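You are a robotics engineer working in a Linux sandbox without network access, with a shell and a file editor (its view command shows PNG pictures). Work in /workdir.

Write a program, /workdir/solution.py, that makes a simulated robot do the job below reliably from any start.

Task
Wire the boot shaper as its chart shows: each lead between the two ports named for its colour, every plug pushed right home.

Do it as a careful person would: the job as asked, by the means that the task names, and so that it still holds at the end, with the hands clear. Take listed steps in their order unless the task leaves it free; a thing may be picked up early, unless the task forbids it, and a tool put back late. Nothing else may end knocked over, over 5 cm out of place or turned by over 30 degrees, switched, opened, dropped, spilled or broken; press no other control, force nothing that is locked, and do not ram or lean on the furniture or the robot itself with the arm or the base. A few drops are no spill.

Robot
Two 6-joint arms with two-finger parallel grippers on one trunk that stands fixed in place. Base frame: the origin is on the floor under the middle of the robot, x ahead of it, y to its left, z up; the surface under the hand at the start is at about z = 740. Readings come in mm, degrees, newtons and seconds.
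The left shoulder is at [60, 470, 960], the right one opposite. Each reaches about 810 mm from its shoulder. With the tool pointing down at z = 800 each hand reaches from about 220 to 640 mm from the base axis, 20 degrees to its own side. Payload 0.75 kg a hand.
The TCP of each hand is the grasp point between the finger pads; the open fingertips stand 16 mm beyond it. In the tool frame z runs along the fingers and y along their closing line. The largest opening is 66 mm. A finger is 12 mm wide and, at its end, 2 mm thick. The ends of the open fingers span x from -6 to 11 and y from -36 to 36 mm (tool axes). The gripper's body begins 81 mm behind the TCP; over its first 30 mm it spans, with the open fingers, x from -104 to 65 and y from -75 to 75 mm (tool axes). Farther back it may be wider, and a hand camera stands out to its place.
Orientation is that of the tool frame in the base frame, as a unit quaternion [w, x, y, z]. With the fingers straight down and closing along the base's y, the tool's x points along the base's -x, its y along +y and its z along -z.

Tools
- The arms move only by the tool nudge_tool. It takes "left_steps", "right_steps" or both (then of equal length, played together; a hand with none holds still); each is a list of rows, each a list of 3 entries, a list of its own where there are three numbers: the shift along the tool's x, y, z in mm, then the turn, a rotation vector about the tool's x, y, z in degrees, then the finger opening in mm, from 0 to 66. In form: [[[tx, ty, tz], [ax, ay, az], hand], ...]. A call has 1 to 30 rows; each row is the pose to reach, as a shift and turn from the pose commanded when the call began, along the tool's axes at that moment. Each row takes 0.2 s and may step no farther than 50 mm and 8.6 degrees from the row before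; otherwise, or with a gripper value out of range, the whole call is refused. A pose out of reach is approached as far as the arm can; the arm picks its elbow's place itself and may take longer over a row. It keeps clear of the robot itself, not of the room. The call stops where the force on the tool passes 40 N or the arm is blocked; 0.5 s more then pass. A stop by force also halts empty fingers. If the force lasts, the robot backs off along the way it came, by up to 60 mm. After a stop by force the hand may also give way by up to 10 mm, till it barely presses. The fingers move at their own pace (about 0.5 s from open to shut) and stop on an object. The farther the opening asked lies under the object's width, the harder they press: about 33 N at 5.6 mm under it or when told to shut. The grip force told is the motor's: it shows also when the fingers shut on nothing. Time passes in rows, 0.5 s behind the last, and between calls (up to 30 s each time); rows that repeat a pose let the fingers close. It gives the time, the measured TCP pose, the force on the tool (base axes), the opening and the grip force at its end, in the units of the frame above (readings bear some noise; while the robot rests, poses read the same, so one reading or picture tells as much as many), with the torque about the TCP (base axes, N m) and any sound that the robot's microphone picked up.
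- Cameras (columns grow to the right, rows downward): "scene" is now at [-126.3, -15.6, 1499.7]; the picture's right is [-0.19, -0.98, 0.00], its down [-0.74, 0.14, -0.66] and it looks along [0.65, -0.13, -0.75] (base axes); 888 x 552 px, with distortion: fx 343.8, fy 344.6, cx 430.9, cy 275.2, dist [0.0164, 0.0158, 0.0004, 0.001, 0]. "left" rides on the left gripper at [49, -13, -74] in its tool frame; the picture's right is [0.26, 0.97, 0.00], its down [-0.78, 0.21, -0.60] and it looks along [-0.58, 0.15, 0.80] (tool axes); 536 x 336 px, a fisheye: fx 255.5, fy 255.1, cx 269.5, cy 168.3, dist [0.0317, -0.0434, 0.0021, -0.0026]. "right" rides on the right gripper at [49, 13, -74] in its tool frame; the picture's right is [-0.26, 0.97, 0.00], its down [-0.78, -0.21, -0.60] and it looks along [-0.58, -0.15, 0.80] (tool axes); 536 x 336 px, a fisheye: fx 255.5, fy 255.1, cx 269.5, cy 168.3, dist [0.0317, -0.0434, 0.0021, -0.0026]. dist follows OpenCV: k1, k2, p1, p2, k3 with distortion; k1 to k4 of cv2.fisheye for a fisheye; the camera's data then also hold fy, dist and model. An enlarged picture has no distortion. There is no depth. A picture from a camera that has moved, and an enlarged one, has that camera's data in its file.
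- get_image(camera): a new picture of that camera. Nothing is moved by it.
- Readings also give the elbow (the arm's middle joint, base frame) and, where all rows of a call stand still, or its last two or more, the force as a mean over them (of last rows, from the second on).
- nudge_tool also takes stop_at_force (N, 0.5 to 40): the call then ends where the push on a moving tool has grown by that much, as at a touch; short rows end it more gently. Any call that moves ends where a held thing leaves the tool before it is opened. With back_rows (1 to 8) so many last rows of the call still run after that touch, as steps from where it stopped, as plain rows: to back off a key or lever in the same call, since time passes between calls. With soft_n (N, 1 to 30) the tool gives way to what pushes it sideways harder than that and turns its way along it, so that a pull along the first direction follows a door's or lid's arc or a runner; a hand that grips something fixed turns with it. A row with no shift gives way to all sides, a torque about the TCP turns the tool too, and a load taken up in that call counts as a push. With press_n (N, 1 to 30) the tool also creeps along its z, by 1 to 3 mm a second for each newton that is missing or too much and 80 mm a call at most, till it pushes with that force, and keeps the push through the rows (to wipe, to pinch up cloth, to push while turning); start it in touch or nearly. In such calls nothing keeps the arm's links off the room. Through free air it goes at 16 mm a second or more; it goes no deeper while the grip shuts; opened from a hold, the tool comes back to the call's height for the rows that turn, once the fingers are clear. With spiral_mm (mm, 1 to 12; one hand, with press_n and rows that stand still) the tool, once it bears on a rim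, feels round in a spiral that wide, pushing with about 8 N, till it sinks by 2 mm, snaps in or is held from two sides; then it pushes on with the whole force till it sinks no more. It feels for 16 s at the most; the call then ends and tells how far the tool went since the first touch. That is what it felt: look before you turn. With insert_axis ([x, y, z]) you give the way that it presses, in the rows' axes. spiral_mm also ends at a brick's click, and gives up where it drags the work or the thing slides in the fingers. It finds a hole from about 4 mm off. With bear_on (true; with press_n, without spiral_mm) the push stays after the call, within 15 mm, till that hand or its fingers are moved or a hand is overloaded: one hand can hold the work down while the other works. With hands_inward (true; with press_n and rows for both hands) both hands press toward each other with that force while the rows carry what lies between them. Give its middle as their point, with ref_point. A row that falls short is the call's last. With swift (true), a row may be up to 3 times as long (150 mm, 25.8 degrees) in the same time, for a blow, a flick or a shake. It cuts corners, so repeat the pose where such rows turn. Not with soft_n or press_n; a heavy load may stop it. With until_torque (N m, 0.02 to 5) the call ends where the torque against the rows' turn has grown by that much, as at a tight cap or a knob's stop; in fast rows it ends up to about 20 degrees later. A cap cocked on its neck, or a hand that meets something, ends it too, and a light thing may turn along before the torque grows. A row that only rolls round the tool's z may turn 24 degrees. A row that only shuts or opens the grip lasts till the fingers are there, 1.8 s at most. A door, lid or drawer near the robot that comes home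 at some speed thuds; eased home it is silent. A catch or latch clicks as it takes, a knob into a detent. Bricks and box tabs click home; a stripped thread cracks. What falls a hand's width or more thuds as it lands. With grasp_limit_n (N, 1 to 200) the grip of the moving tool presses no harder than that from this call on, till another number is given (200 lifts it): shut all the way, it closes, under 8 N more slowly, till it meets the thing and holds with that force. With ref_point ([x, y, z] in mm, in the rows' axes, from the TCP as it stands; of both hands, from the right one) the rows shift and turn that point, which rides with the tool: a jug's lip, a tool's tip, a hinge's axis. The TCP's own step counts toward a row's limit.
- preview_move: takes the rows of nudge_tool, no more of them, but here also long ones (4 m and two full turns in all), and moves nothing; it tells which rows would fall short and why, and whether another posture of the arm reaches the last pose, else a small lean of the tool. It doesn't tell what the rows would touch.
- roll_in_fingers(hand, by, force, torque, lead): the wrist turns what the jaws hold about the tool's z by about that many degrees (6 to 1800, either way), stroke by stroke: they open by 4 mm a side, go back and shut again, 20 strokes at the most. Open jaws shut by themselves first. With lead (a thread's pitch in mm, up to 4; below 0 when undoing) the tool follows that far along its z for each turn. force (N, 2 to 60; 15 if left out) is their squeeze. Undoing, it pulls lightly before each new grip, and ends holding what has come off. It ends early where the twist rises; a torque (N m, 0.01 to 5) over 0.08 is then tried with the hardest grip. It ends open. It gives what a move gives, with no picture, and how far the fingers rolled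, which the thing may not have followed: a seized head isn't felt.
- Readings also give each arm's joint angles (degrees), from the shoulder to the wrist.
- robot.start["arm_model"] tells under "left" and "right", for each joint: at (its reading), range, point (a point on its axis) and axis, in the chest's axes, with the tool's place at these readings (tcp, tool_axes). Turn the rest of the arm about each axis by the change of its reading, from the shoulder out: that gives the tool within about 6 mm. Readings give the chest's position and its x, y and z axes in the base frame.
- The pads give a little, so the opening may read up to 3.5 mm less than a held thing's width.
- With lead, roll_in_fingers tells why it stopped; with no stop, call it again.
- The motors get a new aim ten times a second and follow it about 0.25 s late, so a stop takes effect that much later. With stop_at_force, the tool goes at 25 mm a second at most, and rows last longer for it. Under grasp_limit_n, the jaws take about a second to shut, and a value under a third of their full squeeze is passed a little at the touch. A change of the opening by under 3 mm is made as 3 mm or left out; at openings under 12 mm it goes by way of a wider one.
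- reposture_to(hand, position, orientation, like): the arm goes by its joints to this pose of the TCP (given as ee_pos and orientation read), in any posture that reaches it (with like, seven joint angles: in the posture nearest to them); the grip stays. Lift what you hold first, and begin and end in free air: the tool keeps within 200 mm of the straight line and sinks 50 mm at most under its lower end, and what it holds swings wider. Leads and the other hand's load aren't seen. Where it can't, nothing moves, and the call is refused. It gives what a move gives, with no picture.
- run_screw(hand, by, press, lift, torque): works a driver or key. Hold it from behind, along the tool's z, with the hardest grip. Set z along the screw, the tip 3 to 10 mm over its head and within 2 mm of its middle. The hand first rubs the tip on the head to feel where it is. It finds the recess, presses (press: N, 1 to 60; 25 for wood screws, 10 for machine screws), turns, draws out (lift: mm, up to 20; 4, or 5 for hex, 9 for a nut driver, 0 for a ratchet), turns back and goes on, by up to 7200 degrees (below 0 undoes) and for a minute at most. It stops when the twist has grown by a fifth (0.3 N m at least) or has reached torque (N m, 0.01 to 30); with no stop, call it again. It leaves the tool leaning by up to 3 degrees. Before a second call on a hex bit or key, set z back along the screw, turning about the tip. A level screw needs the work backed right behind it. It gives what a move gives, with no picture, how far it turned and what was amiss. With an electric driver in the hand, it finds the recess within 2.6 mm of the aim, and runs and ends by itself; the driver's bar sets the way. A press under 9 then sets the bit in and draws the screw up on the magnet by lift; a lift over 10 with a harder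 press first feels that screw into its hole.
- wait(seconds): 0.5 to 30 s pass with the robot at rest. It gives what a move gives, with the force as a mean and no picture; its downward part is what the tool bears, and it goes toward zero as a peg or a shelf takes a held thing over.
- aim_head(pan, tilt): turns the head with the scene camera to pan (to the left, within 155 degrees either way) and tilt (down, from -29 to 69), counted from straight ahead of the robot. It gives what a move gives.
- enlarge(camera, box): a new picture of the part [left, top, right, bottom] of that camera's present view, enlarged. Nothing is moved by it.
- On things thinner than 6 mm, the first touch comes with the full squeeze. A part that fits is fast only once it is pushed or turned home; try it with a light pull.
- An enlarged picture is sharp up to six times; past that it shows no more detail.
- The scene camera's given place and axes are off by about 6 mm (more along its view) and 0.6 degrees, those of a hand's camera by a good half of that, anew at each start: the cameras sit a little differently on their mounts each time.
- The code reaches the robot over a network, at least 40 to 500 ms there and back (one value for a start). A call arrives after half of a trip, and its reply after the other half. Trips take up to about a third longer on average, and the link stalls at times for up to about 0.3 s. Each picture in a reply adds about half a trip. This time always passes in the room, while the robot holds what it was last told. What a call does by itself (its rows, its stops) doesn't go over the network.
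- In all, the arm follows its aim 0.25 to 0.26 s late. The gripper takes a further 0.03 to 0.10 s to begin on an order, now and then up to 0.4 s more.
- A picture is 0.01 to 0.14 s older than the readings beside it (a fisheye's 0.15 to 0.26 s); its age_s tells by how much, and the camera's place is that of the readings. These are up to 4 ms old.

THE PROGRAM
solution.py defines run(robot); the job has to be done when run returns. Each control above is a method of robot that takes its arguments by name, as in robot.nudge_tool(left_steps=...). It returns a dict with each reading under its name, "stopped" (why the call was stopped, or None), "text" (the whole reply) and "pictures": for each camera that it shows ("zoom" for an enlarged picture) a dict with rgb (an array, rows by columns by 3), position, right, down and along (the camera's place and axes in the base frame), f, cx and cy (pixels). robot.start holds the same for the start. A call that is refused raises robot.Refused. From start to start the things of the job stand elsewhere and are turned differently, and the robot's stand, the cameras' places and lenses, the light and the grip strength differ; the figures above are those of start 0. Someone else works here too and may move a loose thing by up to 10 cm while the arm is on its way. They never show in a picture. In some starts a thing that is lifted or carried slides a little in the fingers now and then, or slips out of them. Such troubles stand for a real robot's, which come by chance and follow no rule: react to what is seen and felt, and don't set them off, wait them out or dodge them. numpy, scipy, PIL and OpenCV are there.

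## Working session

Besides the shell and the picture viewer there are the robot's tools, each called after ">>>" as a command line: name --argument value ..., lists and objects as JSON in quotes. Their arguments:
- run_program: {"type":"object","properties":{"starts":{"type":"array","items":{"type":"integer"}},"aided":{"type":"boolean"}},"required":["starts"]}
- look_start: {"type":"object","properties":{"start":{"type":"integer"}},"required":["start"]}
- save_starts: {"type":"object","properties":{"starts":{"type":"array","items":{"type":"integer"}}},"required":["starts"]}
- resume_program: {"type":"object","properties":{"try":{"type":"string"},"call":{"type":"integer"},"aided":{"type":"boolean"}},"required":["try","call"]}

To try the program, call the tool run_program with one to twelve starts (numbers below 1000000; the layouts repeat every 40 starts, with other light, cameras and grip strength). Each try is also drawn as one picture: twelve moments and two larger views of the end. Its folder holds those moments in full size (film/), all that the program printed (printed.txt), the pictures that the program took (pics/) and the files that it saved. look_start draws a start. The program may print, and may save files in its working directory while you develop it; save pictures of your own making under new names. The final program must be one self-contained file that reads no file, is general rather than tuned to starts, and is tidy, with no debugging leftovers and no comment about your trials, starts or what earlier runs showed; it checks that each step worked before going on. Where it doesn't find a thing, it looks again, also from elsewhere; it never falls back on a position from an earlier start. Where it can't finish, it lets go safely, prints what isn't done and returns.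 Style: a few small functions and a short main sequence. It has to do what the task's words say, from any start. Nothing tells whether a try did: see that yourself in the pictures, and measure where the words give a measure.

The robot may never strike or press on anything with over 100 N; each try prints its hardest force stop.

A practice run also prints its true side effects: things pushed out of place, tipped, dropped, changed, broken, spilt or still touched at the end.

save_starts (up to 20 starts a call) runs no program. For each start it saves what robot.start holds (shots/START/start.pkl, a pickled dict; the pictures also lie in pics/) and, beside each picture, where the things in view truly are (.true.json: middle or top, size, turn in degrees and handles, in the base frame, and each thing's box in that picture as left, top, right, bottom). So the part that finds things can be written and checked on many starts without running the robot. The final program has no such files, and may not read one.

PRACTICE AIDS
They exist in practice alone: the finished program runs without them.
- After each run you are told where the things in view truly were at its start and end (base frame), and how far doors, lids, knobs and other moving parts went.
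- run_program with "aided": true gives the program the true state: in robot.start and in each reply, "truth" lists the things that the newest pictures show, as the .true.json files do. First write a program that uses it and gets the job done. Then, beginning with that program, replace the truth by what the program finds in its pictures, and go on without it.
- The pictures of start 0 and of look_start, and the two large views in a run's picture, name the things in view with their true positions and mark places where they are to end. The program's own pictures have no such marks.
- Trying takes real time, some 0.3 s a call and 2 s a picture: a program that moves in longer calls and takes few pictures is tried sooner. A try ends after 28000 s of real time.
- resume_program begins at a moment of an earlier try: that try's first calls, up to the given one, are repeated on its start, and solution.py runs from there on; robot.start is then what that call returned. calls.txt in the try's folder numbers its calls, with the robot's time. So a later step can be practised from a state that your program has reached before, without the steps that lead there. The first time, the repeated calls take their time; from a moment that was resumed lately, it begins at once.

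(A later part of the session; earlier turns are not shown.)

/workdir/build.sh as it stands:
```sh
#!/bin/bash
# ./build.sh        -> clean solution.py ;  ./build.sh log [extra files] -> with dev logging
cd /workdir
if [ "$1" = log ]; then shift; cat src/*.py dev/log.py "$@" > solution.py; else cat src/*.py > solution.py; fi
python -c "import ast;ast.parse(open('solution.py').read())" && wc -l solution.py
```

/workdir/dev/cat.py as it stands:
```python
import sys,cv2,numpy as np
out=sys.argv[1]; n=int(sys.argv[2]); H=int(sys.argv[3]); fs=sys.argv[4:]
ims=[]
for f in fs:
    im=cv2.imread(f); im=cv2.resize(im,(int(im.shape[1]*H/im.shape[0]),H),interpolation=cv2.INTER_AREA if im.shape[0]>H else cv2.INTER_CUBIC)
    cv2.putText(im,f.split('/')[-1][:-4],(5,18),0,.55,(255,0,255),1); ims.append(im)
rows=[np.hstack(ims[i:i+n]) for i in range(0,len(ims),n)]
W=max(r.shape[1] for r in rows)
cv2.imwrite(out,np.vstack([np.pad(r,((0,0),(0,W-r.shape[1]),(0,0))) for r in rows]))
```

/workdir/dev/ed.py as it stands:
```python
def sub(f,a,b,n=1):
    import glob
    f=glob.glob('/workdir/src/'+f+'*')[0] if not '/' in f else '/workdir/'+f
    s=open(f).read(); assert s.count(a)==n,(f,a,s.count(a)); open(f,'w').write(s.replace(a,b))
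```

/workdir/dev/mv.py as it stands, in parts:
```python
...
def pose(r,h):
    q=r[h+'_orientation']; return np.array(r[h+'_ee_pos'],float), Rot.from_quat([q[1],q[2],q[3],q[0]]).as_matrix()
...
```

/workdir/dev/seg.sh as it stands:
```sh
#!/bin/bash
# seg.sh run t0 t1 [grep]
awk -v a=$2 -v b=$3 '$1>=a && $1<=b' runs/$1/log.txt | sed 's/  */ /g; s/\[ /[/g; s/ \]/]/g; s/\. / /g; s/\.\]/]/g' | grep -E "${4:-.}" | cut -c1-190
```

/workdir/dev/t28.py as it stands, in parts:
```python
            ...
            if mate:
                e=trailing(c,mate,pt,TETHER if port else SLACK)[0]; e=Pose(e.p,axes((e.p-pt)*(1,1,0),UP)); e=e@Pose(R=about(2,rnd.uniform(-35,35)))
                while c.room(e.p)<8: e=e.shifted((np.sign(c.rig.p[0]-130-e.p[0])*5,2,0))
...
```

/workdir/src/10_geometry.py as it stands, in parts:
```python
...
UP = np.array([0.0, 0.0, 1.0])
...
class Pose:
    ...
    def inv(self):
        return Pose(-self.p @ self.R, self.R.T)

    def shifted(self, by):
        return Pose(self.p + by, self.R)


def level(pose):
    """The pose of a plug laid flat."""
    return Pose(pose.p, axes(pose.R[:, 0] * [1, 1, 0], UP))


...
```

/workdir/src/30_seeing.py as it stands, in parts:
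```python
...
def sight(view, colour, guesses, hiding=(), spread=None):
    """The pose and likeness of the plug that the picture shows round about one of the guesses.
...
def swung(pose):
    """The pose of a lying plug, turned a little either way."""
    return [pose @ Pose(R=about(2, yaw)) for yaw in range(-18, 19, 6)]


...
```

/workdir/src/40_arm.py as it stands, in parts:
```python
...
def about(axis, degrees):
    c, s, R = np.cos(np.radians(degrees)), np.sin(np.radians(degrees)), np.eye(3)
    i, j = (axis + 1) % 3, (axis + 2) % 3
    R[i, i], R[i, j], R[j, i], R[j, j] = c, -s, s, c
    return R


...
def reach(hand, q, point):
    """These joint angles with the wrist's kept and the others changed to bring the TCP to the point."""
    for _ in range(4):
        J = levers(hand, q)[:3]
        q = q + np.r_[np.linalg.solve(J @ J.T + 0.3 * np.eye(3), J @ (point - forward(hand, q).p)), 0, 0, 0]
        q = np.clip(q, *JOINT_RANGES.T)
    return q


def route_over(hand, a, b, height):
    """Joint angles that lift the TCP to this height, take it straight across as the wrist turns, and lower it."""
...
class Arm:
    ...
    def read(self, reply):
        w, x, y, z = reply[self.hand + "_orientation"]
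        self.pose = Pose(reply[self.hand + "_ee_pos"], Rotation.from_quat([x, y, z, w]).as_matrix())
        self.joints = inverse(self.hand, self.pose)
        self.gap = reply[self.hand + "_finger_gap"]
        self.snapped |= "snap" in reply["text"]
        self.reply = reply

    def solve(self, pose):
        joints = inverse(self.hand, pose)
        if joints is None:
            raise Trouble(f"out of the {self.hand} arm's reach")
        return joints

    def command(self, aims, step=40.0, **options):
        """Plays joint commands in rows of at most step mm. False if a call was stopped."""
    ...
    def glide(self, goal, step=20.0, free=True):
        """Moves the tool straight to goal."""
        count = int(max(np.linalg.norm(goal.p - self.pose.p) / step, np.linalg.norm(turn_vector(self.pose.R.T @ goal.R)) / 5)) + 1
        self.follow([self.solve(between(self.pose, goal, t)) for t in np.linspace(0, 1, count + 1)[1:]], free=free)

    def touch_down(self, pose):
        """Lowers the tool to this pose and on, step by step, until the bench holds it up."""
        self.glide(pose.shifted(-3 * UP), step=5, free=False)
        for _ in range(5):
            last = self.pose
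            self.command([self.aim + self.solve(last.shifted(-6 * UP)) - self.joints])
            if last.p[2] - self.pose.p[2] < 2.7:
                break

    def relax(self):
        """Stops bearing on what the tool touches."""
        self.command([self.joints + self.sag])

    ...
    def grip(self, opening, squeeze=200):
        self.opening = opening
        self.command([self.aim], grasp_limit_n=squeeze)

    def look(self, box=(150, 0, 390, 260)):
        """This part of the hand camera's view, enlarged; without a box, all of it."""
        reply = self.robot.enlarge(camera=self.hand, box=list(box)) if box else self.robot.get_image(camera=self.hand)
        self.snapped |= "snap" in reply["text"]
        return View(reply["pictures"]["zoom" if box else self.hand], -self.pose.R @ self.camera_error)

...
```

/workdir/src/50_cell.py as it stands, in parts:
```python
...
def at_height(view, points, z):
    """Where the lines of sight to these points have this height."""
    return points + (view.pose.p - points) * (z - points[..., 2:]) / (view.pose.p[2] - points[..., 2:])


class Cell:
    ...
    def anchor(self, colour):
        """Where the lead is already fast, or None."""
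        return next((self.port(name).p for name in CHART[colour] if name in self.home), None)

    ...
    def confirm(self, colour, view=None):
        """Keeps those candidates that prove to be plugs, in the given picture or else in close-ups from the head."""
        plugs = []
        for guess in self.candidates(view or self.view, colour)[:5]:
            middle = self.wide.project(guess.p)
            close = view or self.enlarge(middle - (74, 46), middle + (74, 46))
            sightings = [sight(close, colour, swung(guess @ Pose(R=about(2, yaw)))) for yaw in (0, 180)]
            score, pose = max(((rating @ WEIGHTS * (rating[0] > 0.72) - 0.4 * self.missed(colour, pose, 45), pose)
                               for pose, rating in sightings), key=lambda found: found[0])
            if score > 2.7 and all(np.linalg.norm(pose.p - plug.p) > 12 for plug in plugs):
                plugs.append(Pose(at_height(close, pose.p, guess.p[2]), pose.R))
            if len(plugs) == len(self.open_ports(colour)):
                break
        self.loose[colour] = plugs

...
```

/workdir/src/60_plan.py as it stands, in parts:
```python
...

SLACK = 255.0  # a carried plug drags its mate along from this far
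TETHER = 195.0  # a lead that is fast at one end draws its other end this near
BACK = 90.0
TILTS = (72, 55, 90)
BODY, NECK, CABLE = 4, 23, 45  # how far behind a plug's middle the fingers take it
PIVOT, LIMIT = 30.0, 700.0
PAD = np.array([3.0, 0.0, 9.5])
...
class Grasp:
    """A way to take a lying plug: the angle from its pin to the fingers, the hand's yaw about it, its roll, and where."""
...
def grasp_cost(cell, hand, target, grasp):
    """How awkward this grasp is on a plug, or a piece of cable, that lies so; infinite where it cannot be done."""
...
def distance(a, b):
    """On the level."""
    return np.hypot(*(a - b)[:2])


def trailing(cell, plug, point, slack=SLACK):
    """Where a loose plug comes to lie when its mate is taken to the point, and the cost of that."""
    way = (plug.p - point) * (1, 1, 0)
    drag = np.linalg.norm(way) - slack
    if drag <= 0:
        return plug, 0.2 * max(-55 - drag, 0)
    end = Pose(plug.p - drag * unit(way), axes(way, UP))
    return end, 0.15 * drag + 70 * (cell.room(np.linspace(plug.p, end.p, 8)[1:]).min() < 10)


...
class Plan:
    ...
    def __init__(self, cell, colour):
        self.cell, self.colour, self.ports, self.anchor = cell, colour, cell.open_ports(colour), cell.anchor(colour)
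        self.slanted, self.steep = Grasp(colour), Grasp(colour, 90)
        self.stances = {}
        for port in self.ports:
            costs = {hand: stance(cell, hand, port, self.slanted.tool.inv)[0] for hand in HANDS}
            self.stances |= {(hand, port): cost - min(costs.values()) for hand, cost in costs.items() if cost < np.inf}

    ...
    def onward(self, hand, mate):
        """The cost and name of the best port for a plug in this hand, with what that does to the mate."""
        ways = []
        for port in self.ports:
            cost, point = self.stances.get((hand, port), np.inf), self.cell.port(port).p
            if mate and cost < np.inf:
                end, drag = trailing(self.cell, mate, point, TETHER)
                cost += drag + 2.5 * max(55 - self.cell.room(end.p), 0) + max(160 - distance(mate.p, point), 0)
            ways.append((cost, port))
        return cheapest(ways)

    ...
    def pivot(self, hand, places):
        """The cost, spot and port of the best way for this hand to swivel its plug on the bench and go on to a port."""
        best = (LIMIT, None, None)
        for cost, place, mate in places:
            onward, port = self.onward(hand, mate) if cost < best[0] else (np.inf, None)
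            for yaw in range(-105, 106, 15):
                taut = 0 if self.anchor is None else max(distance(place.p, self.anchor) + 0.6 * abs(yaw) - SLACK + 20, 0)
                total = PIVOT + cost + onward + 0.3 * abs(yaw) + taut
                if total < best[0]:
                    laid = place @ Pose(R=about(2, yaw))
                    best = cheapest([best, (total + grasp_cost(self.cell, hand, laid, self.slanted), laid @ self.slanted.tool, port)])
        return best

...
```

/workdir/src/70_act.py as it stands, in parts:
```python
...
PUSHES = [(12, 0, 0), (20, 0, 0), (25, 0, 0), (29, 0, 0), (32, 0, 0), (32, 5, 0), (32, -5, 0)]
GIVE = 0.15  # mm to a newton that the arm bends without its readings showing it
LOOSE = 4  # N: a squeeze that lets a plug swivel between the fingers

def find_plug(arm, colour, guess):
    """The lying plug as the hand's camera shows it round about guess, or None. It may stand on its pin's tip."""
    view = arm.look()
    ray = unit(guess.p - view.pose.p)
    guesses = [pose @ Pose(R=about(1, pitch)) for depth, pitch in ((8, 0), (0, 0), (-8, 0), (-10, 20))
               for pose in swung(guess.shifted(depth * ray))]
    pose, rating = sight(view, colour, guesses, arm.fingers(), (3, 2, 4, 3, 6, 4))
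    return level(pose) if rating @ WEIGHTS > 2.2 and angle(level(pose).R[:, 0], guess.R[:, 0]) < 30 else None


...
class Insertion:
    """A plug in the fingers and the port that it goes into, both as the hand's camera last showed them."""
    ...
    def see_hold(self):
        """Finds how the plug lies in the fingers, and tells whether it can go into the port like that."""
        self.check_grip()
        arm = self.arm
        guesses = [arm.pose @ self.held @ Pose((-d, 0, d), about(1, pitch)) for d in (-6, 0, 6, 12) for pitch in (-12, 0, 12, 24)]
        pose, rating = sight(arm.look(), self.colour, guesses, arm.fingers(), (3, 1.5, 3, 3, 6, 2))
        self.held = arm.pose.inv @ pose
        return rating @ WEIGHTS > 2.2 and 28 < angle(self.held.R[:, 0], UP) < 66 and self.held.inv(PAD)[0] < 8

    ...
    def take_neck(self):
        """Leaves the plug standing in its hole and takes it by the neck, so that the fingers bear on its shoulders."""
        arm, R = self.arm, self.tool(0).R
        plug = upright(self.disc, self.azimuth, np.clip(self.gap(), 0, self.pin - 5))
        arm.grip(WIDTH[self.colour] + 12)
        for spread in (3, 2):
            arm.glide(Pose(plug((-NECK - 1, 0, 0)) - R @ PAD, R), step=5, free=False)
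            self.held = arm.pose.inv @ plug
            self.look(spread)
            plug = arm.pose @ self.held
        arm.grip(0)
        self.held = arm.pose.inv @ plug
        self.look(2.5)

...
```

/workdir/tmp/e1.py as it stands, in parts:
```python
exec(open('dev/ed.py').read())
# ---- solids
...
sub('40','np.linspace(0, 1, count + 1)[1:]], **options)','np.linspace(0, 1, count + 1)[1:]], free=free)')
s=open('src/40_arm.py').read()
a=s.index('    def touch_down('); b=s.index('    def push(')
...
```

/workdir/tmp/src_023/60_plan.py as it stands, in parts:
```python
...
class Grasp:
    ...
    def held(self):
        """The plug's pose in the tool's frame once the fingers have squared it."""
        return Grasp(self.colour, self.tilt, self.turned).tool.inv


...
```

```bash
cd /workdir && cat > dev/neck.py <<'E'
MOST_MOVES=5
_seat=Insertion.seat
def _forced(I):
    global PUSHES
    keep=PUSHES
    if not hasattr(I,'once'): PUSHES=PUSHES[:1]
    I.once=True
    try: _seat(I)
    finally: PUSHES=keep
Insertion.seat=_forced
E
./build.sh log dev/neck.py
```

```text
1456 solution.py
```

>>> run_program --starts '[0,31]' --aided true

```text
start 0: the program ran to its end; ended at 326 s after 154 calls; force stops 0; side effects: none; picture: runs/024_start0/film.png
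truly, at the start (base frame, mm): red lead middle [444.0, 217.0, 743.0]; red plug middle [387.0, 353.0, 747.0], turned -83.0 degrees; red plug middle [464.0, 67.0, 747.0], turned -72.0 degrees; green lead middle [460.0, -212.0, 744.0]; green plug middle [462.0, -58.0, 746.0], turned 117.0 degrees; green plug middle [376.0, -324.0, 746.0], turned 0.0 degrees; black lead middle [305.0, 131.0, 743.0]; black plug middle [258.0, 273.0, 746.0], turned -17.0 degrees; black plug middle [251.0, -7.0, 746.0], turned -166.0 degrees; yellow lead middle [329.0, -356.0, 743.0]; yellow plug middle [244.0, -239.0, 746.0], turned 1.0 degrees; yellow plug middle [326.0, -506.0, 746.0], turned -146.0 degrees; blue lead middle [455.0, -315.0, 743.0]; blue plug middle [379.0, -193.0, 747.0], turned -38.0 degrees; blue plug middle [485.0, -470.0, 747.0], turned -82.0 degrees
truly, at the end (base frame, mm): red lead middle [542.0, 173.0, 824.0]; red plug middle [532.0, 62.0, 789.0], turned -178.0 degrees; red plug middle [529.0, 240.0, 789.0], turned -178.0 degrees; green lead middle [548.0, -35.0, 835.0]; green plug middle [468.0, -20.0, 759.0], turned -85.0 degrees; green plug middle [532.0, 6.0, 797.0], turned -162.0 degrees; black lead middle [305.0, 131.0, 743.0]; black plug middle [258.0, 273.0, 746.0], turned -17.0 degrees; black plug middle [251.0, -7.0, 746.0], turned -166.0 degrees; yellow lead middle [329.0, -356.0, 743.0]; yellow plug middle [244.0, -239.0, 746.0], turned 1.0 degrees; yellow plug middle [326.0, -506.0, 746.0], turned 177.0 degrees; blue lead middle [455.0, -315.0, 743.0]; blue plug middle [379.0, -193.0, 747.0], turned -34.0 degrees; blue plug middle [485.0, -470.0, 747.0], turned -83.0 degrees; pressure stud middle [267.0, 631.0, 758.0], turned -90.0 degrees
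truly, parts that move: spares box lid flap turns from 90 (shut) to 0 (open) degrees: 0 at the start, 0 to 0 on the way, 0 at the end
Not done: the blue lead is not home in RIGHT FORM HEAT.
Not done: the blue lead is not home in HEAT R.
Not done: the yellow lead is not home in RIGHT FORM PROBE.
Not done: the yellow lead is not home in PROBE R.
Not done: the green lead is not home in LEFT FORM PROBE.
Not done: the black lead is not home in START SWITCH OUT.
Not done: the black lead is not home in START.

start 31: the program ran to its end; ended at 313 s after 191 calls; force stops 3, the hardest at 40 N; side effects: none; picture: runs/024_start31/film.png
truly, at the start (base frame, mm): red lead middle [470.0, 303.0, 743.0]; red plug middle [408.0, 439.0, 747.0], turned -68.0 degrees; red plug middle [440.0, 144.0, 747.0], turned -93.0 degrees; green lead middle [426.0, -226.0, 743.0]; green plug middle [402.0, -80.0, 746.0], turned -20.0 degrees; green plug middle [358.0, -357.0, 746.0], turned 176.0 degrees; black lead middle [336.0, 296.0, 743.0]; black plug middle [245.0, 414.0, 746.0], turned 2.0 degrees; black plug middle [331.0, 147.0, 746.0], turned -147.0 degrees; yellow lead middle [307.0, -283.0, 743.0]; yellow plug middle [268.0, -140.0, 746.0], turned -18.0 degrees; yellow plug middle [253.0, -420.0, 746.0], turned -174.0 degrees; blue lead middle [476.0, -320.0, 783.0]; blue plug middle [480.0, -173.0, 747.0], turned 28.0 degrees; blue plug middle [512.0, -467.0, 747.0], turned 161.0 degrees
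truly, at the end (base frame, mm): red lead middle [502.0, 163.0, 858.0]; red plug middle [532.0, 62.0, 789.0], turned -2.0 degrees; red plug middle [529.0, 240.0, 789.0], turned 2.0 degrees; green lead middle [415.0, -232.0, 743.0]; green plug middle [402.0, -80.0, 746.0], turned -3.0 degrees; green plug middle [349.0, -368.0, 746.0], turned -169.0 degrees; black lead middle [336.0, 296.0, 743.0]; black plug middle [245.0, 414.0, 746.0], turned 2.0 degrees; black plug middle [331.0, 147.0, 746.0], turned -147.0 degrees; yellow lead middle [307.0, -283.0, 743.0]; yellow plug middle [268.0, -140.0, 746.0], turned -18.0 degrees; yellow plug middle [253.0, -420.0, 746.0], turned -174.0 degrees; blue lead middle [366.0, -367.0, 771.0]; blue plug middle [472.0, -237.0, 747.0], turned 11.0 degrees; blue plug middle [281.0, -514.0, 749.0], turned 56.0 degrees; pressure stud middle [267.0, 631.0, 758.0], turned -90.0 degrees
truly, parts that move: spares box lid flap turns from 90 (shut) to 0 (open) degrees: 0 at the start, 0 to 0 on the way, 0 at the end
Not done: the blue lead is not home in RIGHT FORM HEAT.
Not done: the blue lead is not home in HEAT R.
Not done: the yellow lead is not home in RIGHT FORM PROBE.
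Not done: the yellow lead is not home in PROBE R.
Not done: the green lead is not home in LEFT FORM PROBE.
Not done: the green lead is not home in PROBE L.
Not done: the black lead is not home in START SWITCH OUT.
Not done: the black lead is not home in START.
```

```bash
cd /workdir && python dev/sum.py -v runs/024_* | cut -c1-200; dev/seg.sh 024_start0 0 400 "PLAN|down|grip|held|NECK|ENTERED|INSERTED|TROUBLE|push|!" | cut -c1-130
```

```text
== runs/024_start0 3/10 D13n P11 P13n ?! R! | 326.0 END real 626
   14 v003 red L (460,67 y-78) t55/0 c0 -> LEFTF HEAT NECK OK e1 p3
   104 v018 red L (405,376 y150) t72/0 c0 -> (328,361 y147) HEAT L OK e1 p1
   184 v028 gre R (366,-327 y-108) t72/0 c0 -> (309,-354 y-117) PROBE L NECK OK e1 p3
   291 v043 gre !! no way to take the green lead
   291 v044 gre L (480,-21 y180) t72/180 c22 -> (379,70 y158) !! it is not where it was seen
== runs/024_start31 2/10 D!* D13n* Paa! D14n Paa!* | 313.0 END real 698
   12 v003 red L (448,156 y-84) t55/0 c0 -> LEFTF HEAT [40N] !! the fingers closed to 23.1 mm
   40 v006 red L (416,430 y96) t55/0 c0 -> HEAT L [40N] NECK OK e1 p3
   112 v023 red L (470,132 y-120) t90/0 c13 -> (405,215 y85) LEFTF HEAT askew askew !! the plug lies askew in the fingers
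   178 v028 red L (387,215 y102) t55/0 c0 -> LEFTF HEAT NECK OK e1 p4
   251 v044 blu R (506,-468 y-84) t72/0 c13 -> (291,-505 y-120) HEAT R askew askew [40N] !! the plug lies askew in the fingers
 14.5 PLAN left (460,67,748 y-78 p0) t55/0 c0 -> LEFT FORM HEAT
 38.1 down [453.2 77 752.3] err [2.8 -2.3 -0.7] F [-13.9, 12.0, 15.8] dt 3.4 g 28.5
 39.9 grip 0 200 -> 14.0 33.0 [455.7 77.2 752]
 41.8 held v006 True pad [-1.5 2.1 0.3] tilt 54 rot [1 1 0] [99 100 99] gap 14.0
 66.0 push [0 0 -6] err [0.7 -0.1 -1.9] F [3.2, -4.2, -4.7] g 13.8
 66.0 ENTERED True az 0 q [-39 31 111 105 34 -132]
 70.3 push [0 0 -12] err [-0.5 -0.5 -3.1] F [0.2, -0.4, -6.7] g 13.8
 72.6 NECK
 74.6 grip 27 200 -> 26.8 0.1 [523.7 225.6 815.8]
 81.7 grip 0 200 -> 6.0 33.4 [524.9 227.3 840.3]
 85.8 push [0 0 -12] err [0.1 -0.3 -1.5] F [2.2, -0.7, -0.3] g 6.0
 90.3 ! heard: snap
 90.3 push [0 1 -20] err [1.2 -0.9 0.6] F [3.0, -3.9, 0.6] g 6.0
 94.3 grip 28 200 -> 28.0 0.0 [526.4 226.6 834.8]
 96.6 INSERTED LEFT FORM HEAT True true [401, 388, 747]t90 [529, 240, 789]t1
 104.5 PLAN left (405,376,748 y150 p0) t72/0 c0 -> (328,361,748 y147 p0) HEAT L
 122.7 down [420 379.4 755.5] err [-0.6 0.2 1.1] F [-1.2, -2.1, 29.1] dt 3.4 g 27.5
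 124.5 grip 0 200 -> 14.0 33.5 [422.8 384.4 755.5]
 133.1 grip 0 4 -> 14.5 5.8 [347.7 362.9 774.5]
 137.0 down [347.2 362.9 754.3] err [1.3 -0.3 -2.5] F [-12.0, 7.6, 20.9] dt 3.9 g 14.5
 138.5 grip 0 200 -> 13.8 33.0 [347.4 363.2 754.3]
 140.4 held v021 True pad [-3.3 1.9 0.1] tilt 49 rot [-1 6 -3] [98 91 99] gap 13.8
 163.2 push [0 0 -6] err [0.5 -0.6 -2.8] F [4.4, -5.0, -3.8] g 13.8
 163.2 ENTERED True az 0 q [-57 53 77 97 53 -125]
 167.9 ! heard: snap
 167.9 push [0 0 -12] err [-1.3 -0.7 -8.2] F [6.0, -5.0, -5.5] g 14.0
 171.9 grip 28 200 -> 28.0 0.1 [523.3 46.4 816.3]
 174.2 INSERTED HEAT L True true [532, 62, 789]t0 [529, 240, 789]t0
 184.5 PLAN right (366,-327,746 y-108 p0) t72/0 c0 -> (309,-354,746 y-117 p0) PROBE L
 203.9 down [380.2 -306.4 752.9] err [-0 -0.7 -2.2] F [-1.9, -0.2, 20.1] dt 3.5 g 25.2
 205.9 grip 0 200 -> 11.2 33.4 [383.6 -307.4 752.5]
 214.3 grip 0 4 -> 12.0 6.3 [326.8 -330.2 774.5]
 220.2 down [325 -332 748.4] err [-0.4 -1.1 -8.4] F [-13.1, -8.4, 26.0] dt 5.9 g 12.0
 221.7 grip 0 200 -> 11.2 32.9 [325.3 -332.4 748.4]
 223.7 held v031 True pad [-3.8 -0.2 1.7] tilt 63 rot [2 -8 1] [98 100 98] gap 11.2
 248.3 push [0 0 -6] err [0.6 -0.7 -0] F [3.0, 0.2, -2.1] g 11.2
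 248.3 ENTERED True az 20 q [56 53 77 -108 32 130]
 252.8 push [0 0 -12] err [-0 0.1 1] F [4.1, 6.3, -2.0] g 11.2
 255.1 NECK
 256.9 grip 24 200 -> 24.2 0.1 [508.5 14.4 811.4]
 264.0 grip 0 200 -> 11.0 33.1 [509.1 12.9 828.2]
 268.7 push [0 0 -12] err [-1.3 0.8 -1.1] F [-0.2, -3.0, -0.3] g 11.0
 273.8 ! heard: snap
 273.8 push [0 1 -20] err [-2.1 1.1 -3] F [2.3, 4.8, -0.4] g 11.2
 277.8 grip 25 200 -> 25.2 0.1 [507.2 14.1 819.7]
 280.1 INSERTED PROBE L True true [468, -20, 759]t46 [531, 6, 797]t2
 290.6 TROUBLE Trouble('no way to take the green lead')
 290.6 PLAN left (480,-21,746 y180 p0) t72/180 c22 -> (379,70,746 y158 p0) 
 313.2 grip 29 200 -> 29.0 0.0 [460.9 -19.6 801.2]
 315.5 TROUBLE Trouble('it is not where it was seen')
```

```bash
cd /workdir && dev/seg.sh 024_start31 0 400 "PLAN|sight|down|grip|held|NECK|ENTERED|INSERTED|TROUBLE|push|!|move" | cut -c1-150; python dev/cat.py tmp/a.png 6 300 runs/024_start31/v00[45]*.jpg runs/024_start31/v02[4-7]*.jpg runs/024_start31/v04[5-8]*.jpg runs/024_start0/v045*.jpg
```

```text
 11.9 PLAN left (448,156,748 y-84 p0) t55/0 c0 -> LEFT FORM HEAT
 22.6 move 21 [434.7 220.1 818.2] err [-6.8 1.4 -12.3] rot [0.5 1.7 -0.2] sag [0 -0.9 -0.4 0 0 0] 
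 22.6 sight v004 (447,151,752 y-81 p2) d [-1.6 -4.8 4] [100 96 99]
 25.1 sight v005 (444,152,751 y-81 p1) d [-2.2 1.2 -0.3] [100 98 100]
 29.9 down [443.4 162.9 758.2] err [1 -0.7 -2.2] F [-14.9, 12.8, 19.1] dt 2.8 g 30.2
 30.7 ! stopped in row 1 (left hand): F passed its limit at 40 N 
 30.7 grip 0 200 -> 23.1 0.0 [442.4 161.5 758.3]
 32.0 grip 28 200 -> 28.2 0.1 [442.7 162 758.3]
 34.0 move 5 [442.9 192.4 813.9] err [5.2 -0.8 10.6] rot [-1 -1.4 -0.2] sag [-0 -1.3 -0.3 -0.1 -0.1 0.1] touch
 34.0 TROUBLE Trouble('the fingers closed to 23.1 mm')
 40.5 PLAN left (416,430,748 y96 p0) t55/0 c0 -> HEAT L
 48.6 sight v007 (403,427,741 y99 p-1) d [-12.5 -3.2 -6.4] [100 88 99]
 51.3 sight v008 (405,429,742 y99 p-1) d [1.7 2.1 1.3] [100 99 99]
 56.1 down [407.6 418.2 751] err [0.9 0.7 -0.7] F [-16.4, 2.2, 25.3] dt 2.7 g 30.2
 56.9 ! stopped in row 1 (left hand): F passed its limit at 40 N 
 56.9 grip 0 200 -> 17.2 0.1 [405.2 417.7 751.2]
 58.5 move 3 [411.2 405.2 799.1] err [4.1 -1.1 6.6] rot [-0.7 -1.2 0.1] sag [-0.1 -0.5 -0.2 0.2 0.1 -0.1] 
 58.5 held v009 True pad [-4.1 2.2 1.3] tilt 53 rot [-2 2 0] [100 100 100] gap 13.9
 80.7 push [0 0 -6] err [0.8 1 -2.3] F [7.8, -9.5, -2.5] g 13.9
 80.7 ENTERED True az 0 q [-51 45 79 71 38 -105]
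 84.1 push [0 0 -12] err [0.2 0.5 1.9] F [-3.3, 3.2, 0.3] g 13.9
 85.5 NECK
 86.8 grip 27 200 -> 26.9 0.2 [525.1 68.4 819.1]
 91.5 grip 0 200 -> 13.8 26.7 [527.9 68.3 838.7]
 95.2 push [0 0 -12] err [-0.2 -0.4 -2.1] F [5.8, -5.8, 0.2] g 13.8
 99.2 ! heard: snap
 99.2 push [-1 -1 -20] err [-1.1 -0.1 -6.4] F [1.6, 0.2, 0.0] g 13.8
 101.9 grip 28 200 -> 27.8 0.0 [525.8 68.4 824.2]
 103.9 INSERTED HEAT L True true [532, 62, 789]t1 [465, 126, 747]t90
 111.5 PLAN left (470,132,748 y-120 p0) t90/0 c13 -> (405,215,748 y85 p0) LEFT FORM HEAT
 120.0 sight v024 (466,129,746 y-118 p1) d [-4.2 -2.4 -1.2] [100 98 99]
 122.5 sight v025 (468,132,746 y-118 p1) d [1.2 2.2 0.2] [100 98 99]
 127.4 down [472.1 136.8 757.2] err [0.6 -0.6 -0.2] F [0.4, -0.6, 17.8] dt 2.7 g 30.9
 129.2 grip 0 200 -> 14.0 27.1 [473.5 135.8 757.3]
 140.3 grip 0 4 -> 14.7 4.6 [399.2 202.6 773.1]
 144.4 down [402.3 201.4 752] err [1.3 -1.6 -4.8] F [-15.9, 15.4, 19.3] dt 4.1 g 15.0
 145.5 grip 0 200 -> 14.0 27.1 [402 201.3 751.9]
 147.3 held v026 False pad [-5.6 2.2 -0.7] tilt 67 rot [0 -12 0] [100 100 100] gap 13.9
 154.2 grip 0 4 -> 14.7 4.5 [401.7 202.6 773.4]
 157.1 down [401.1 202.5 752.2] err [0.1 -0.5 -4.6] F [-11.9, 12.4, 11.2] dt 2.9 g 14.8
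 158.3 grip 0 200 -> 14.0 26.8 [401.8 201.9 752.2]
 159.8 held v027 False pad [-5.4 2.5 -0.8] tilt 67 rot [-1 -12 0] [100 100 100] gap 13.9
 165.1 grip 0 4 -> 14.7 4.7 [406.2 201.5 773.5]
 168.1 down [404.8 202.9 752.1] err [0.8 -0.2 -4.7] F [-1.5, -0.6, 11.4] dt 3.0 g 14.7
 169.4 grip 28 200 -> 27.4 0.0 [407.1 202.9 752.2]
 171.4 TROUBLE Trouble('the plug lies askew in the fingers')
 178.1 PLAN left (387,215,748 y102 p0) t55/0 c0 -> LEFT FORM HEAT
 186.5 sight v029 (381,215,745 y116 p1) d [-6 -0.3 -2.5] [100 97 100]
 188.9 sight v030 (383,215,747 y116 p4) d [1.8 0.4 2.5] [100 97 100]
 193.7 down [388 204.5 753.7] err [0.2 0.2 -3] F [-13.6, 13.0, 13.6] dt 2.8 g 28.2
 195.0 grip 0 200 -> 14.0 26.5 [386.3 202.3 753.4]
 196.6 held v031 True pad [-4.3 2 -0] tilt 64 rot [-1 -9 1] [100 100 100] gap 14.0
 216.0 push [0 0 -6] err [0.5 0.7 -2.5] F [2.5, -2.2, -6.0] g 13.9
 216.0 ENTERED True az 0 q [-37 32 118 128 42 -156]
 219.4 push [0 0 -12] err [0.4 0.3 3.4] F [-4.4, 1.8, 0.3] g 13.9
 220.7 NECK
 222.1 grip 27 200 -> 26.9 0.1 [522.1 249.7 819.7]
 226.8 grip 0 200 -> 6.2 27.2 [523.6 249 839.7]
 230.0 push [0 0 -12] err [-0.6 0.7 -1.9] F [-2.3, 1.1, -4.3] g 6.2
 233.7 push [0 -1 -20] err [-0.4 1.2 -2] F [-0.3, 0.5, -0.8] g 6.2
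 237.7 ! heard: snap
 237.7 push [-1 -1 -25] err [0.2 0.9 1.6] F [-3.3, 1.9, 1.1] g 6.2
 240.5 grip 28 200 -> 28.2 0.1 [523.6 249.4 827.6]
 242.4 INSERTED LEFT FORM HEAT True true [532, 62, 789]t0 [529, 240, 789]t0
 251.4 PLAN right (506,-468,748 y-84 p0) t72/0 c13 -> (291,-505,748 y-120 p0) HEAT R
 260.2 sight v045 (517,-456,746 y-80 p-0) d [11.2 11.7 -1] [100 85 98]
 262.7 sight v046 (514,-454,746 y-82 p-1) d [-2.7 1.8 -0.2] [100 83 99]
 267.5 down [513.2 -445.5 757.8] err [1.8 -0.6 0.6] F [-15.4, -1.5, 21.4] dt 2.8 g 30.9
 269.2 grip 0 200 -> 14.0 27.1 [517.7 -442.8 757.7]
 278.4 grip 0 4 -> 14.7 4.1 [306.3 -480.9 774.8]
 281.5 down [306.1 -482.1 753.9] err [0.5 -0.8 -2.9] F [-12.5, -1.7, 27.9] dt 3.1 g 14.6
 282.7 grip 0 200 -> 13.9 26.7 [306.6 -482.5 753.7]
 284.2 held v047 False pad [-2.7 -0 1.7] tilt 67 rot [1 -12 1] [100 87 98] gap 13.9
 291.0 grip 0 4 -> 14.7 4.3 [306.4 -481.4 774.4]
 294.1 down [305.8 -481.5 753.8] err [0.2 -0.2 -3] F [-14.3, -2.4, 27.9] dt 3.1 g 14.6
 295.3 grip 0 200 -> 13.9 26.6 [306.1 -481.6 753.8]
 296.9 held v048 False pad [-2.9 -0.3 1.6] tilt 67 rot [1 -12 1] [100 87 98] gap 13.9
 302.4 grip 0 4 -> 14.7 4.8 [298.2 -493.9 774.5]
 305.5 down [297 -495.6 753.8] err [-0 -0.9 -3] F [-13.9, 2.1, 29.8] dt 3.1 g 14.4
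 306.3 ! stopped in row 1 (right hand): F passed its limit at 40 N 
 306.3 grip 28 200 -> 22.4 0.0 [293.7 -492.9 754.4]
 308.3 TROUBLE Trouble('the plug lies askew in the fingers')
```

View /workdir/tmp/a.png

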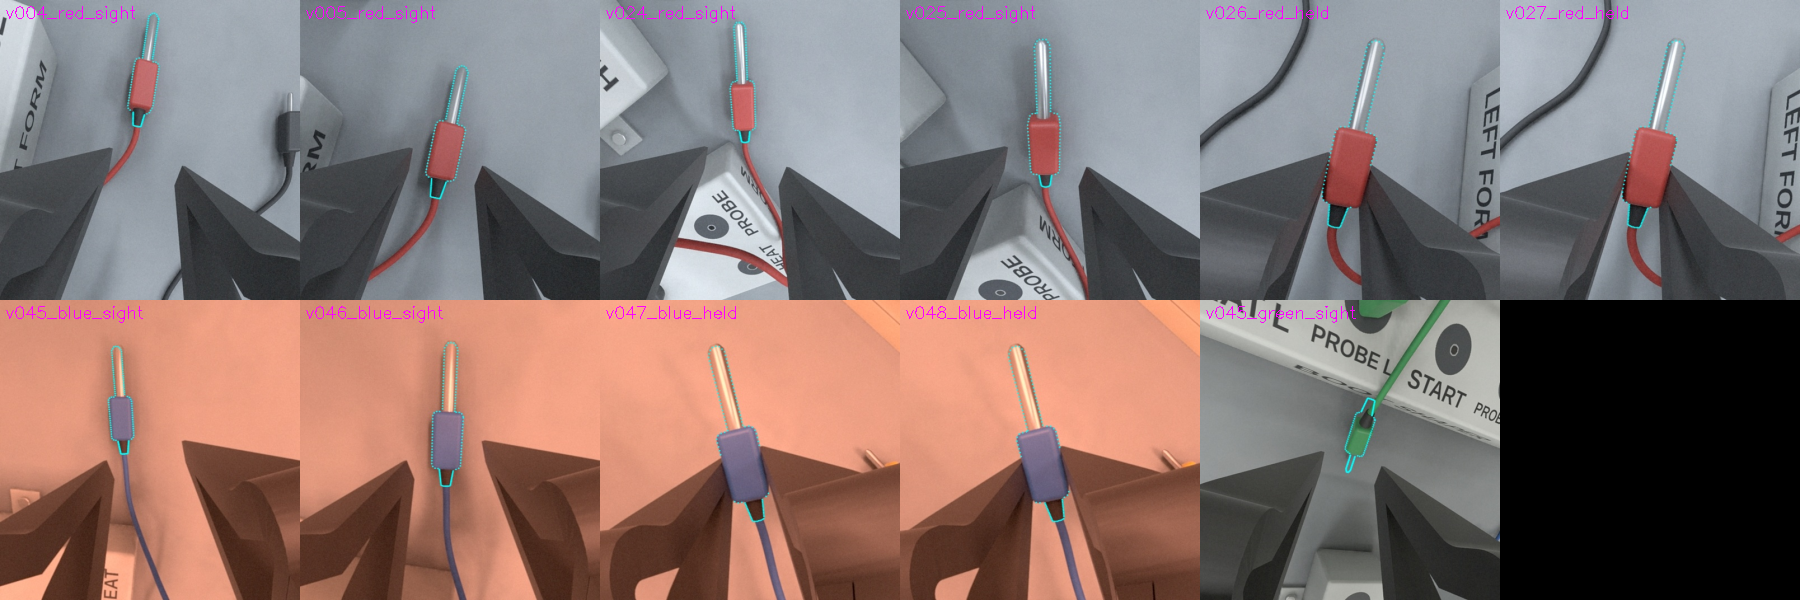

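```bash
cd /workdir && for a in "024_start0 72 92" "024_start0 254 276" "024_start31 85 101" "024_start31 220 240"; do dev/seg.sh $a "look" | sed -E 's/ disc d \[[^]]*\]//' | cut -c1-140; echo; done; python dev/cat.py tmp/a.png 6 300 runs/024_start0/v03[7-9]*.jpg runs/024_start0/v04[0-2]*.jpg runs/024_start31/v01[6-9]*.jpg runs/024_start31/v02[0-1]*.jpg
```

```text
 76.9 look v013 pad [-22.5 1.6 1.1] tilt 49 rot [-1 6 0] [100 100 96] 100 tip [2 0.4] gap 5.1 lean [-2 0] tz [(795, 0)]
 79.2 look v014 pad [-24.2 -0.3 -1] tilt 50 rot [-2 5 0] [100 100 96] 100 tip [1.8 0.7] gap 5.0 lean [-1 0] tz [(795, 0)]
 81.7 look v015 pad [-24.6 0.9 -1] tilt 49 rot [-2 6 1] [100 0 88] 100 tip [2.5 0.7] gap 4.9 lean [-2 0] tz [(795, 1)]
 85.8 look v016 pad [-24.5 0.9 -1] tilt 49 rot [-2 6 1] [100 0 88] 100 tip [1.9 0.5] gap 1.8 lean [-1 0] tz [(792, 1)]
 90.3 look v017 pad [-24.6 0.9 -0.8] tilt 51 rot [-2 4 0] [100 0 88] 100 tip [1.3 0.5] gap -0.6 lean [0 0] tz [(789, 1)]

 259.0 look v038 pad [-18.5 1.2 -0.4] tilt 60 rot [-1 -5 0] [100 100 100] 100 tip [1.2 0.2] gap 4.5 lean [-3 -1] tz [(802, 0)]
 261.5 look v039 pad [-19.6 2 0.3] tilt 60 rot [-1 -5 0] [100 78 97] 100 tip [1.6 0.4] gap 4.5 lean [-4 -1] tz [(802, 0)]
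 264.0 look v040 pad [-19.8 0 -1.1] tilt 56 rot [0 -1 -2] [99 100 96] 100 tip [3.2 0.9] gap 4.6 lean [-7 -4] tz [(802, 3)]
 268.7 look v041 pad [-19.6 -0.1 -0.6] tilt 56 rot [0 -1 -1] [98 0 95] 100 tip [2.3 0.7] gap 2.0 lean [-6 -3] tz [(799, 2)]
 273.8 look v042 pad [-15.8 0 0.1] tilt 57 rot [0 -2 0] [96 0 100] 100 tip [1.4 0.4] gap -0.1 lean [-6 -2] tz [(797, 2)]

 88.6 look v018 pad [-20.8 -2.7 1.1] tilt 50 rot [0 5 0] [100 76 88] 100 tip [1.8 0] gap 10.1 lean [-1 0] tz [(799, 0)]
 90.0 look v019 pad [-23.7 -1.8 -0.9] tilt 50 rot [-1 5 0] [100 100 86] 100 tip [1.8 0.1] gap 10.1 lean [-1 0] tz [(799, 0)]
 91.5 look v020 pad [-23.7 0.5 -1.3] tilt 48 rot [-1 7 0] [100 100 87] 100 tip [2.2 0.1] gap 10.6 lean [-3 1] tz [(800, 1)]
 95.2 look v021 pad [-23.2 0.6 -1.5] tilt 48 rot [-1 7 0] [100 67 87] 100 tip [1.7 0.1] gap 6.3 lean [-2 0] tz [(796, 1)]
 99.2 look v022 pad [-20.4 0.7 -1.1] tilt 48 rot [-2 7 1] [100 0 88] 100 tip [0.7 -0.1] gap -0.0 lean [-2 1] tz [(789, 1)]

 223.9 look v038 pad [-26.4 -1.6 -1.1] tilt 59 rot [0 -4 -1] [100 88 100] 100 tip [3.4 0.3] gap 11.5 lean [-3 0] tz [(801, 1)]
 225.3 look v039 pad [-23.5 -1.3 -0.9] tilt 58 rot [-1 -3 -1] [100 96 100] 100 tip [3.9 0.4] gap 11.6 lean [-4 -1] tz [(801, 0)]
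 226.8 look v040 pad [-24.9 -0 1.4] tilt 61 rot [-1 -6 -1] [100 81 88] 100 tip [2.5 0.2] gap 11.5 lean [-1 -1] tz [(801, 1)]
 230.0 look v041 pad [-24.8 0.4 1.1] tilt 60 rot [-2 -5 0] [100 67 95] 100 tip [2.3 -0.1] gap 6.4 lean [-1 0] tz [(796, 1)]
 233.7 look v042 pad [-24.6 0.3 0.8] tilt 61 rot [-3 -6 0] [100 0 86] 100 tip [1.6 -0.1] gap 1.6 lean [-1 0] tz [(791, 1)]
 237.7 look v043 pad [-24.7 0.4 1.3] tilt 62 rot [-3 -7 -1] [100 0 96] 100 tip [1.3 0.1] gap -0.5 lean [0 0] tz [(789, 0)]
```

View /workdir/tmp/a.png

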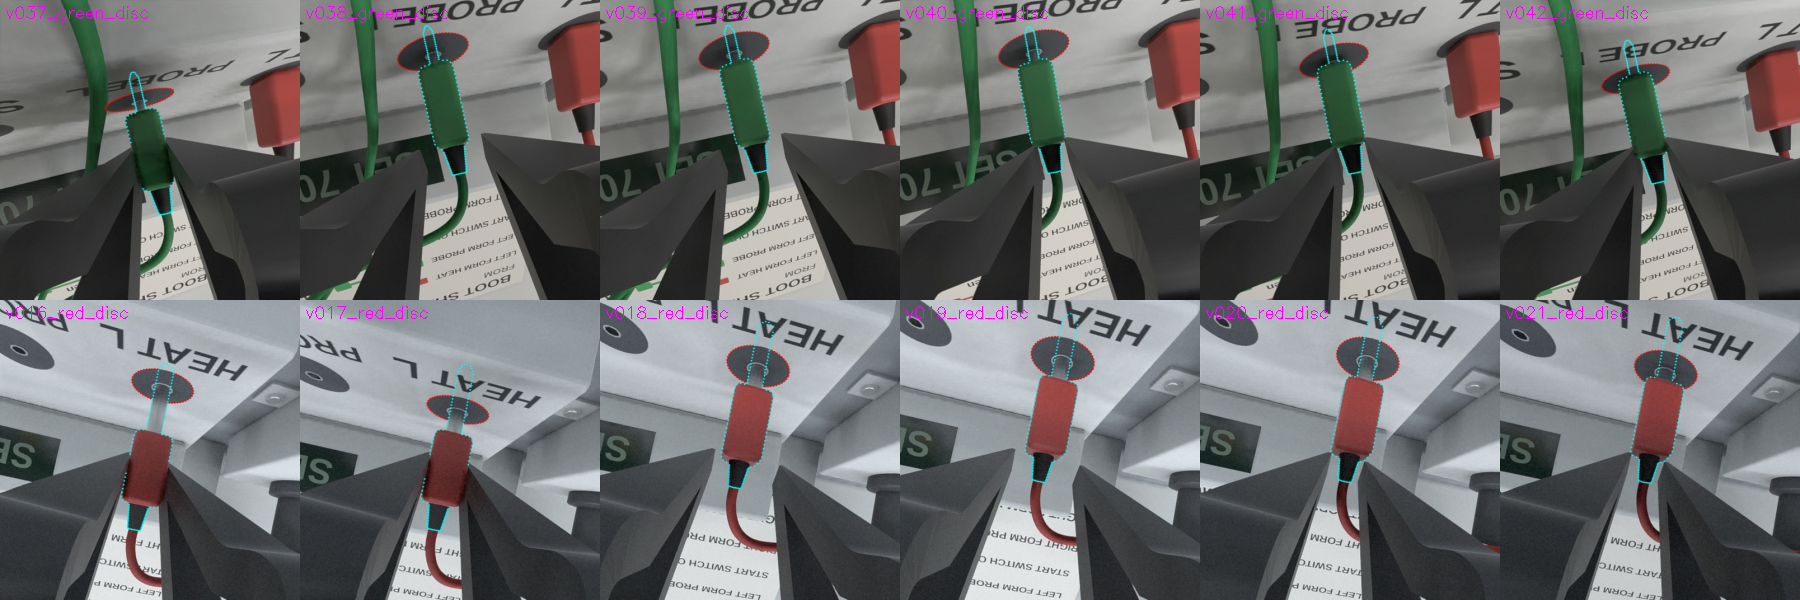

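```bash
cd /workdir && cat > tmp/e2.py <<'E'
exec(open('dev/ed.py').read())
s=open('src/40_arm.py').read()
a=s.index('    def touch_down('); b=s.index('    def relax(')
s=s[:a]+'''    def touch_down(self, pose):
        """Lowers the tool to this pose and on, step by step, until the bench holds it up; then eases off."""
        self.glide(pose.shifted(UP), step=5, free=False)
        for _ in range(7):
            last, aim = self.pose, self.aim
            if not self.command([aim + self.solve(last.shifted(-5 * UP)) - self.joints]):
                break
            if last.p[2] - self.pose.p[2] < 2.3 or self.reply[self.hand + "_contact_force"][2] > 20:
                self.command([aim])
                break

'''+s[b:]
open('src/40_arm.py','w').write(s)
sub('40','''        self.command([self.aim], grasp_limit_n=squeeze)
''','''        if not self.command([self.aim], grasp_limit_n=squeeze):
            self.command([self.aim])
''')
sub('60','''SLACK = 255.0  # a carried plug drags its mate along from this far
TETHER = 195.0  # a lead that is fast at one end draws its other end this near
''','''SPAN = 320.0  # a carried plug drags its mate along from this far
SLACK = 255.0  # how far from its port the other end of a lead can be carried
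TETHER = 195.0  # and how near it is drawn when it is let go
''')
sub('60','BODY, NECK, CABLE = 4, 23, 45','BODY, NECK, CABLE = 3, 23, 45')
sub('60','def trailing(cell, plug, point, slack=SLACK):','def trailing(cell, plug, point, slack=SPAN):')
sub('60','0.2 * max(-55 - drag, 0)','0.2 * max(-0.3 * slack - drag, 0)')
sub('60','+ max(160 - distance(mate.p, point), 0)','+ 2 * max(170 - distance(mate.p, point), 0)')
sub('60','self.slanted, self.steep = Grasp(colour), Grasp(colour, 90)','self.pressing, self.slanted, self.steep = (Grasp(colour, tilt) for tilt in (51, 55, 90))')
sub('60','grasp_cost(self.cell, hand, laid, self.slanted), laid @ self.slanted.tool, port)','grasp_cost(self.cell, hand, laid, self.pressing), laid @ self.pressing.tool, port)')
sub('70','((8, 0), (0, 0), (-8, 0), (-10, 20))','((8, 0), (0, 0), (-8, 0), (-8, 20), (-14, 42))')
sub('70','< 66 and','< 70 and')
sub('70','''        for spread in (3, 2):
            arm.glide(Pose(plug((-NECK - 1, 0, 0)) - R @ PAD, R), step=5, free=False)
            self.held = arm.pose.inv @ plug
            self.look(spread)
            plug = arm.pose @ self.held
''','''        for _ in range(4):
            arm.glide(Pose(plug(SHOULDER_GRIP) - R @ PAD, R), step=5)
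            self.held = arm.pose.inv @ plug
            self.look(2.5)
            plug = arm.pose @ self.held
            if np.abs(self.held.inv(PAD) - SHOULDER_GRIP).max() < 1.8:
                break
''')
sub('70','LOOSE = 4 ','SHOULDER_GRIP = (-26.5, 0, 0)\nLOOSE = 4 ')
sub('50','''            sightings = [sight(close, colour, swung(guess @ Pose(R=about(2, yaw)))) for yaw in (0, 180)]
''','''            pitches = (0,) if self.anchor(colour) is None else (0, 40)
            ways = [Pose(at_height(close, guess.p, guess.p[2] + pitch / 3), guess.R @ about(2, yaw) @ about(1, pitch))
                    for yaw, pitch in product((0, 180), pitches)]
            sightings = [sight(close, colour, swung(way)) for way in ways]
''')
sub('50','plugs.append(Pose(at_height(close, pose.p, guess.p[2]), pose.R))','plugs.append(level(pose).shifted((guess.p - pose.p) * UP))')
sub('30','''    """The pose of a lying plug, turned a little either way."""
    return [pose @ Pose(R=about(2, yaw)) for yaw in range(-18, 19, 6)]''','''    """The pose of a plug on the bench, turned a little either way."""
    return [Pose(pose.p, about(2, yaw) @ pose.R) for yaw in range(-18, 19, 6)]''')
sub('dev/t28.py','TETHER if port else SLACK','TETHER if port else SPAN')
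E
python tmp/e2.py; grep -n "def seek" -A28 src/30_seeing.py | tail -8; ls runs/024_start0 | head -60 | tr '\n' ' '; dev/seg.sh 024_start0 280 300 "conf|SURVEY"
```

```text
99-        found.append((score.max(), guess.shifted(view.pose.R[:, :2] @ (shift * depth / view.f))))
100-    return [pose for _, pose in sorted(found, key=lambda match: -match[0])]
101-
102-
103-def likeness(view, colour, pose, hiding=()):
104-    """How well the body and the strain relief stand out from their ground, and how plainly the cable leaves at the back."""
105-    points, normals, parts = outline(view, plug_shape(colour), pose, hiding)
106-    step = 1.2 * view.f[0] / np.linalg.norm(pose.p - view.pose.p)
calls.txt film film.png log.txt pics printed.txt solution.py state_104.5.pkl state_14.5.pkl state_184.5.pkl state_290.6.pkl v001_red_cal.jpg v001_red_cal.vw v002_red_cal.jpg v002_red_cal.vw v003_red_scene.jpg v003_red_scene.vw v004_red_sight.jpg v004_red_sight.vw v005_red_sight.jpg v005_red_sight.vw v006_red_held.jpg v006_red_held.vw v007_red_port.jpg v007_red_port.vw v008_red_disc.jpg v008_red_disc.vw v009_red_disc.jpg v009_red_disc.vw v010_red_disc.jpg v010_red_disc.vw v011_red_disc.jpg v011_red_disc.vw v012_red_disc.jpg v012_red_disc.vw v013_red_disc.jpg v013_red_disc.vw v014_red_disc.jpg v014_red_disc.vw v015_red_disc.jpg v015_red_disc.vw v016_red_disc.jpg v016_red_disc.vw v017_red_disc.jpg v017_red_disc.vw v018_red_scene.jpg v018_red_scene.vw v019_red_sight.jpg v019_red_sight.vw v020_red_sight.jpg v020_red_sight.vw v021_red_held.jpg v021_red_held.vw v022_red_port.jpg v022_red_port.vw v023_red_disc.jpg v023_red_disc.vw v024_red_disc.jpg v024_red_disc.vw v025_red_disc.jpg  290.6 SURVEY v043 green | true [468, -20, 759]t46 [532, 6, 797]t1
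 290.6 conf (479,-22,744 y-174 p0)2.7/0.85 (474,-23,741 y18 p0)2.4/0.59
 290.6 SURVEY v044 green (480,-21,746 y180 p0) | true [468, -20, 759]t46 [532, 6, 797]t1
 290.6 conf (480,-21,745 y180 p0)2.8/0.73 (474,-23,741 y18 p0)2.3/0.57
```

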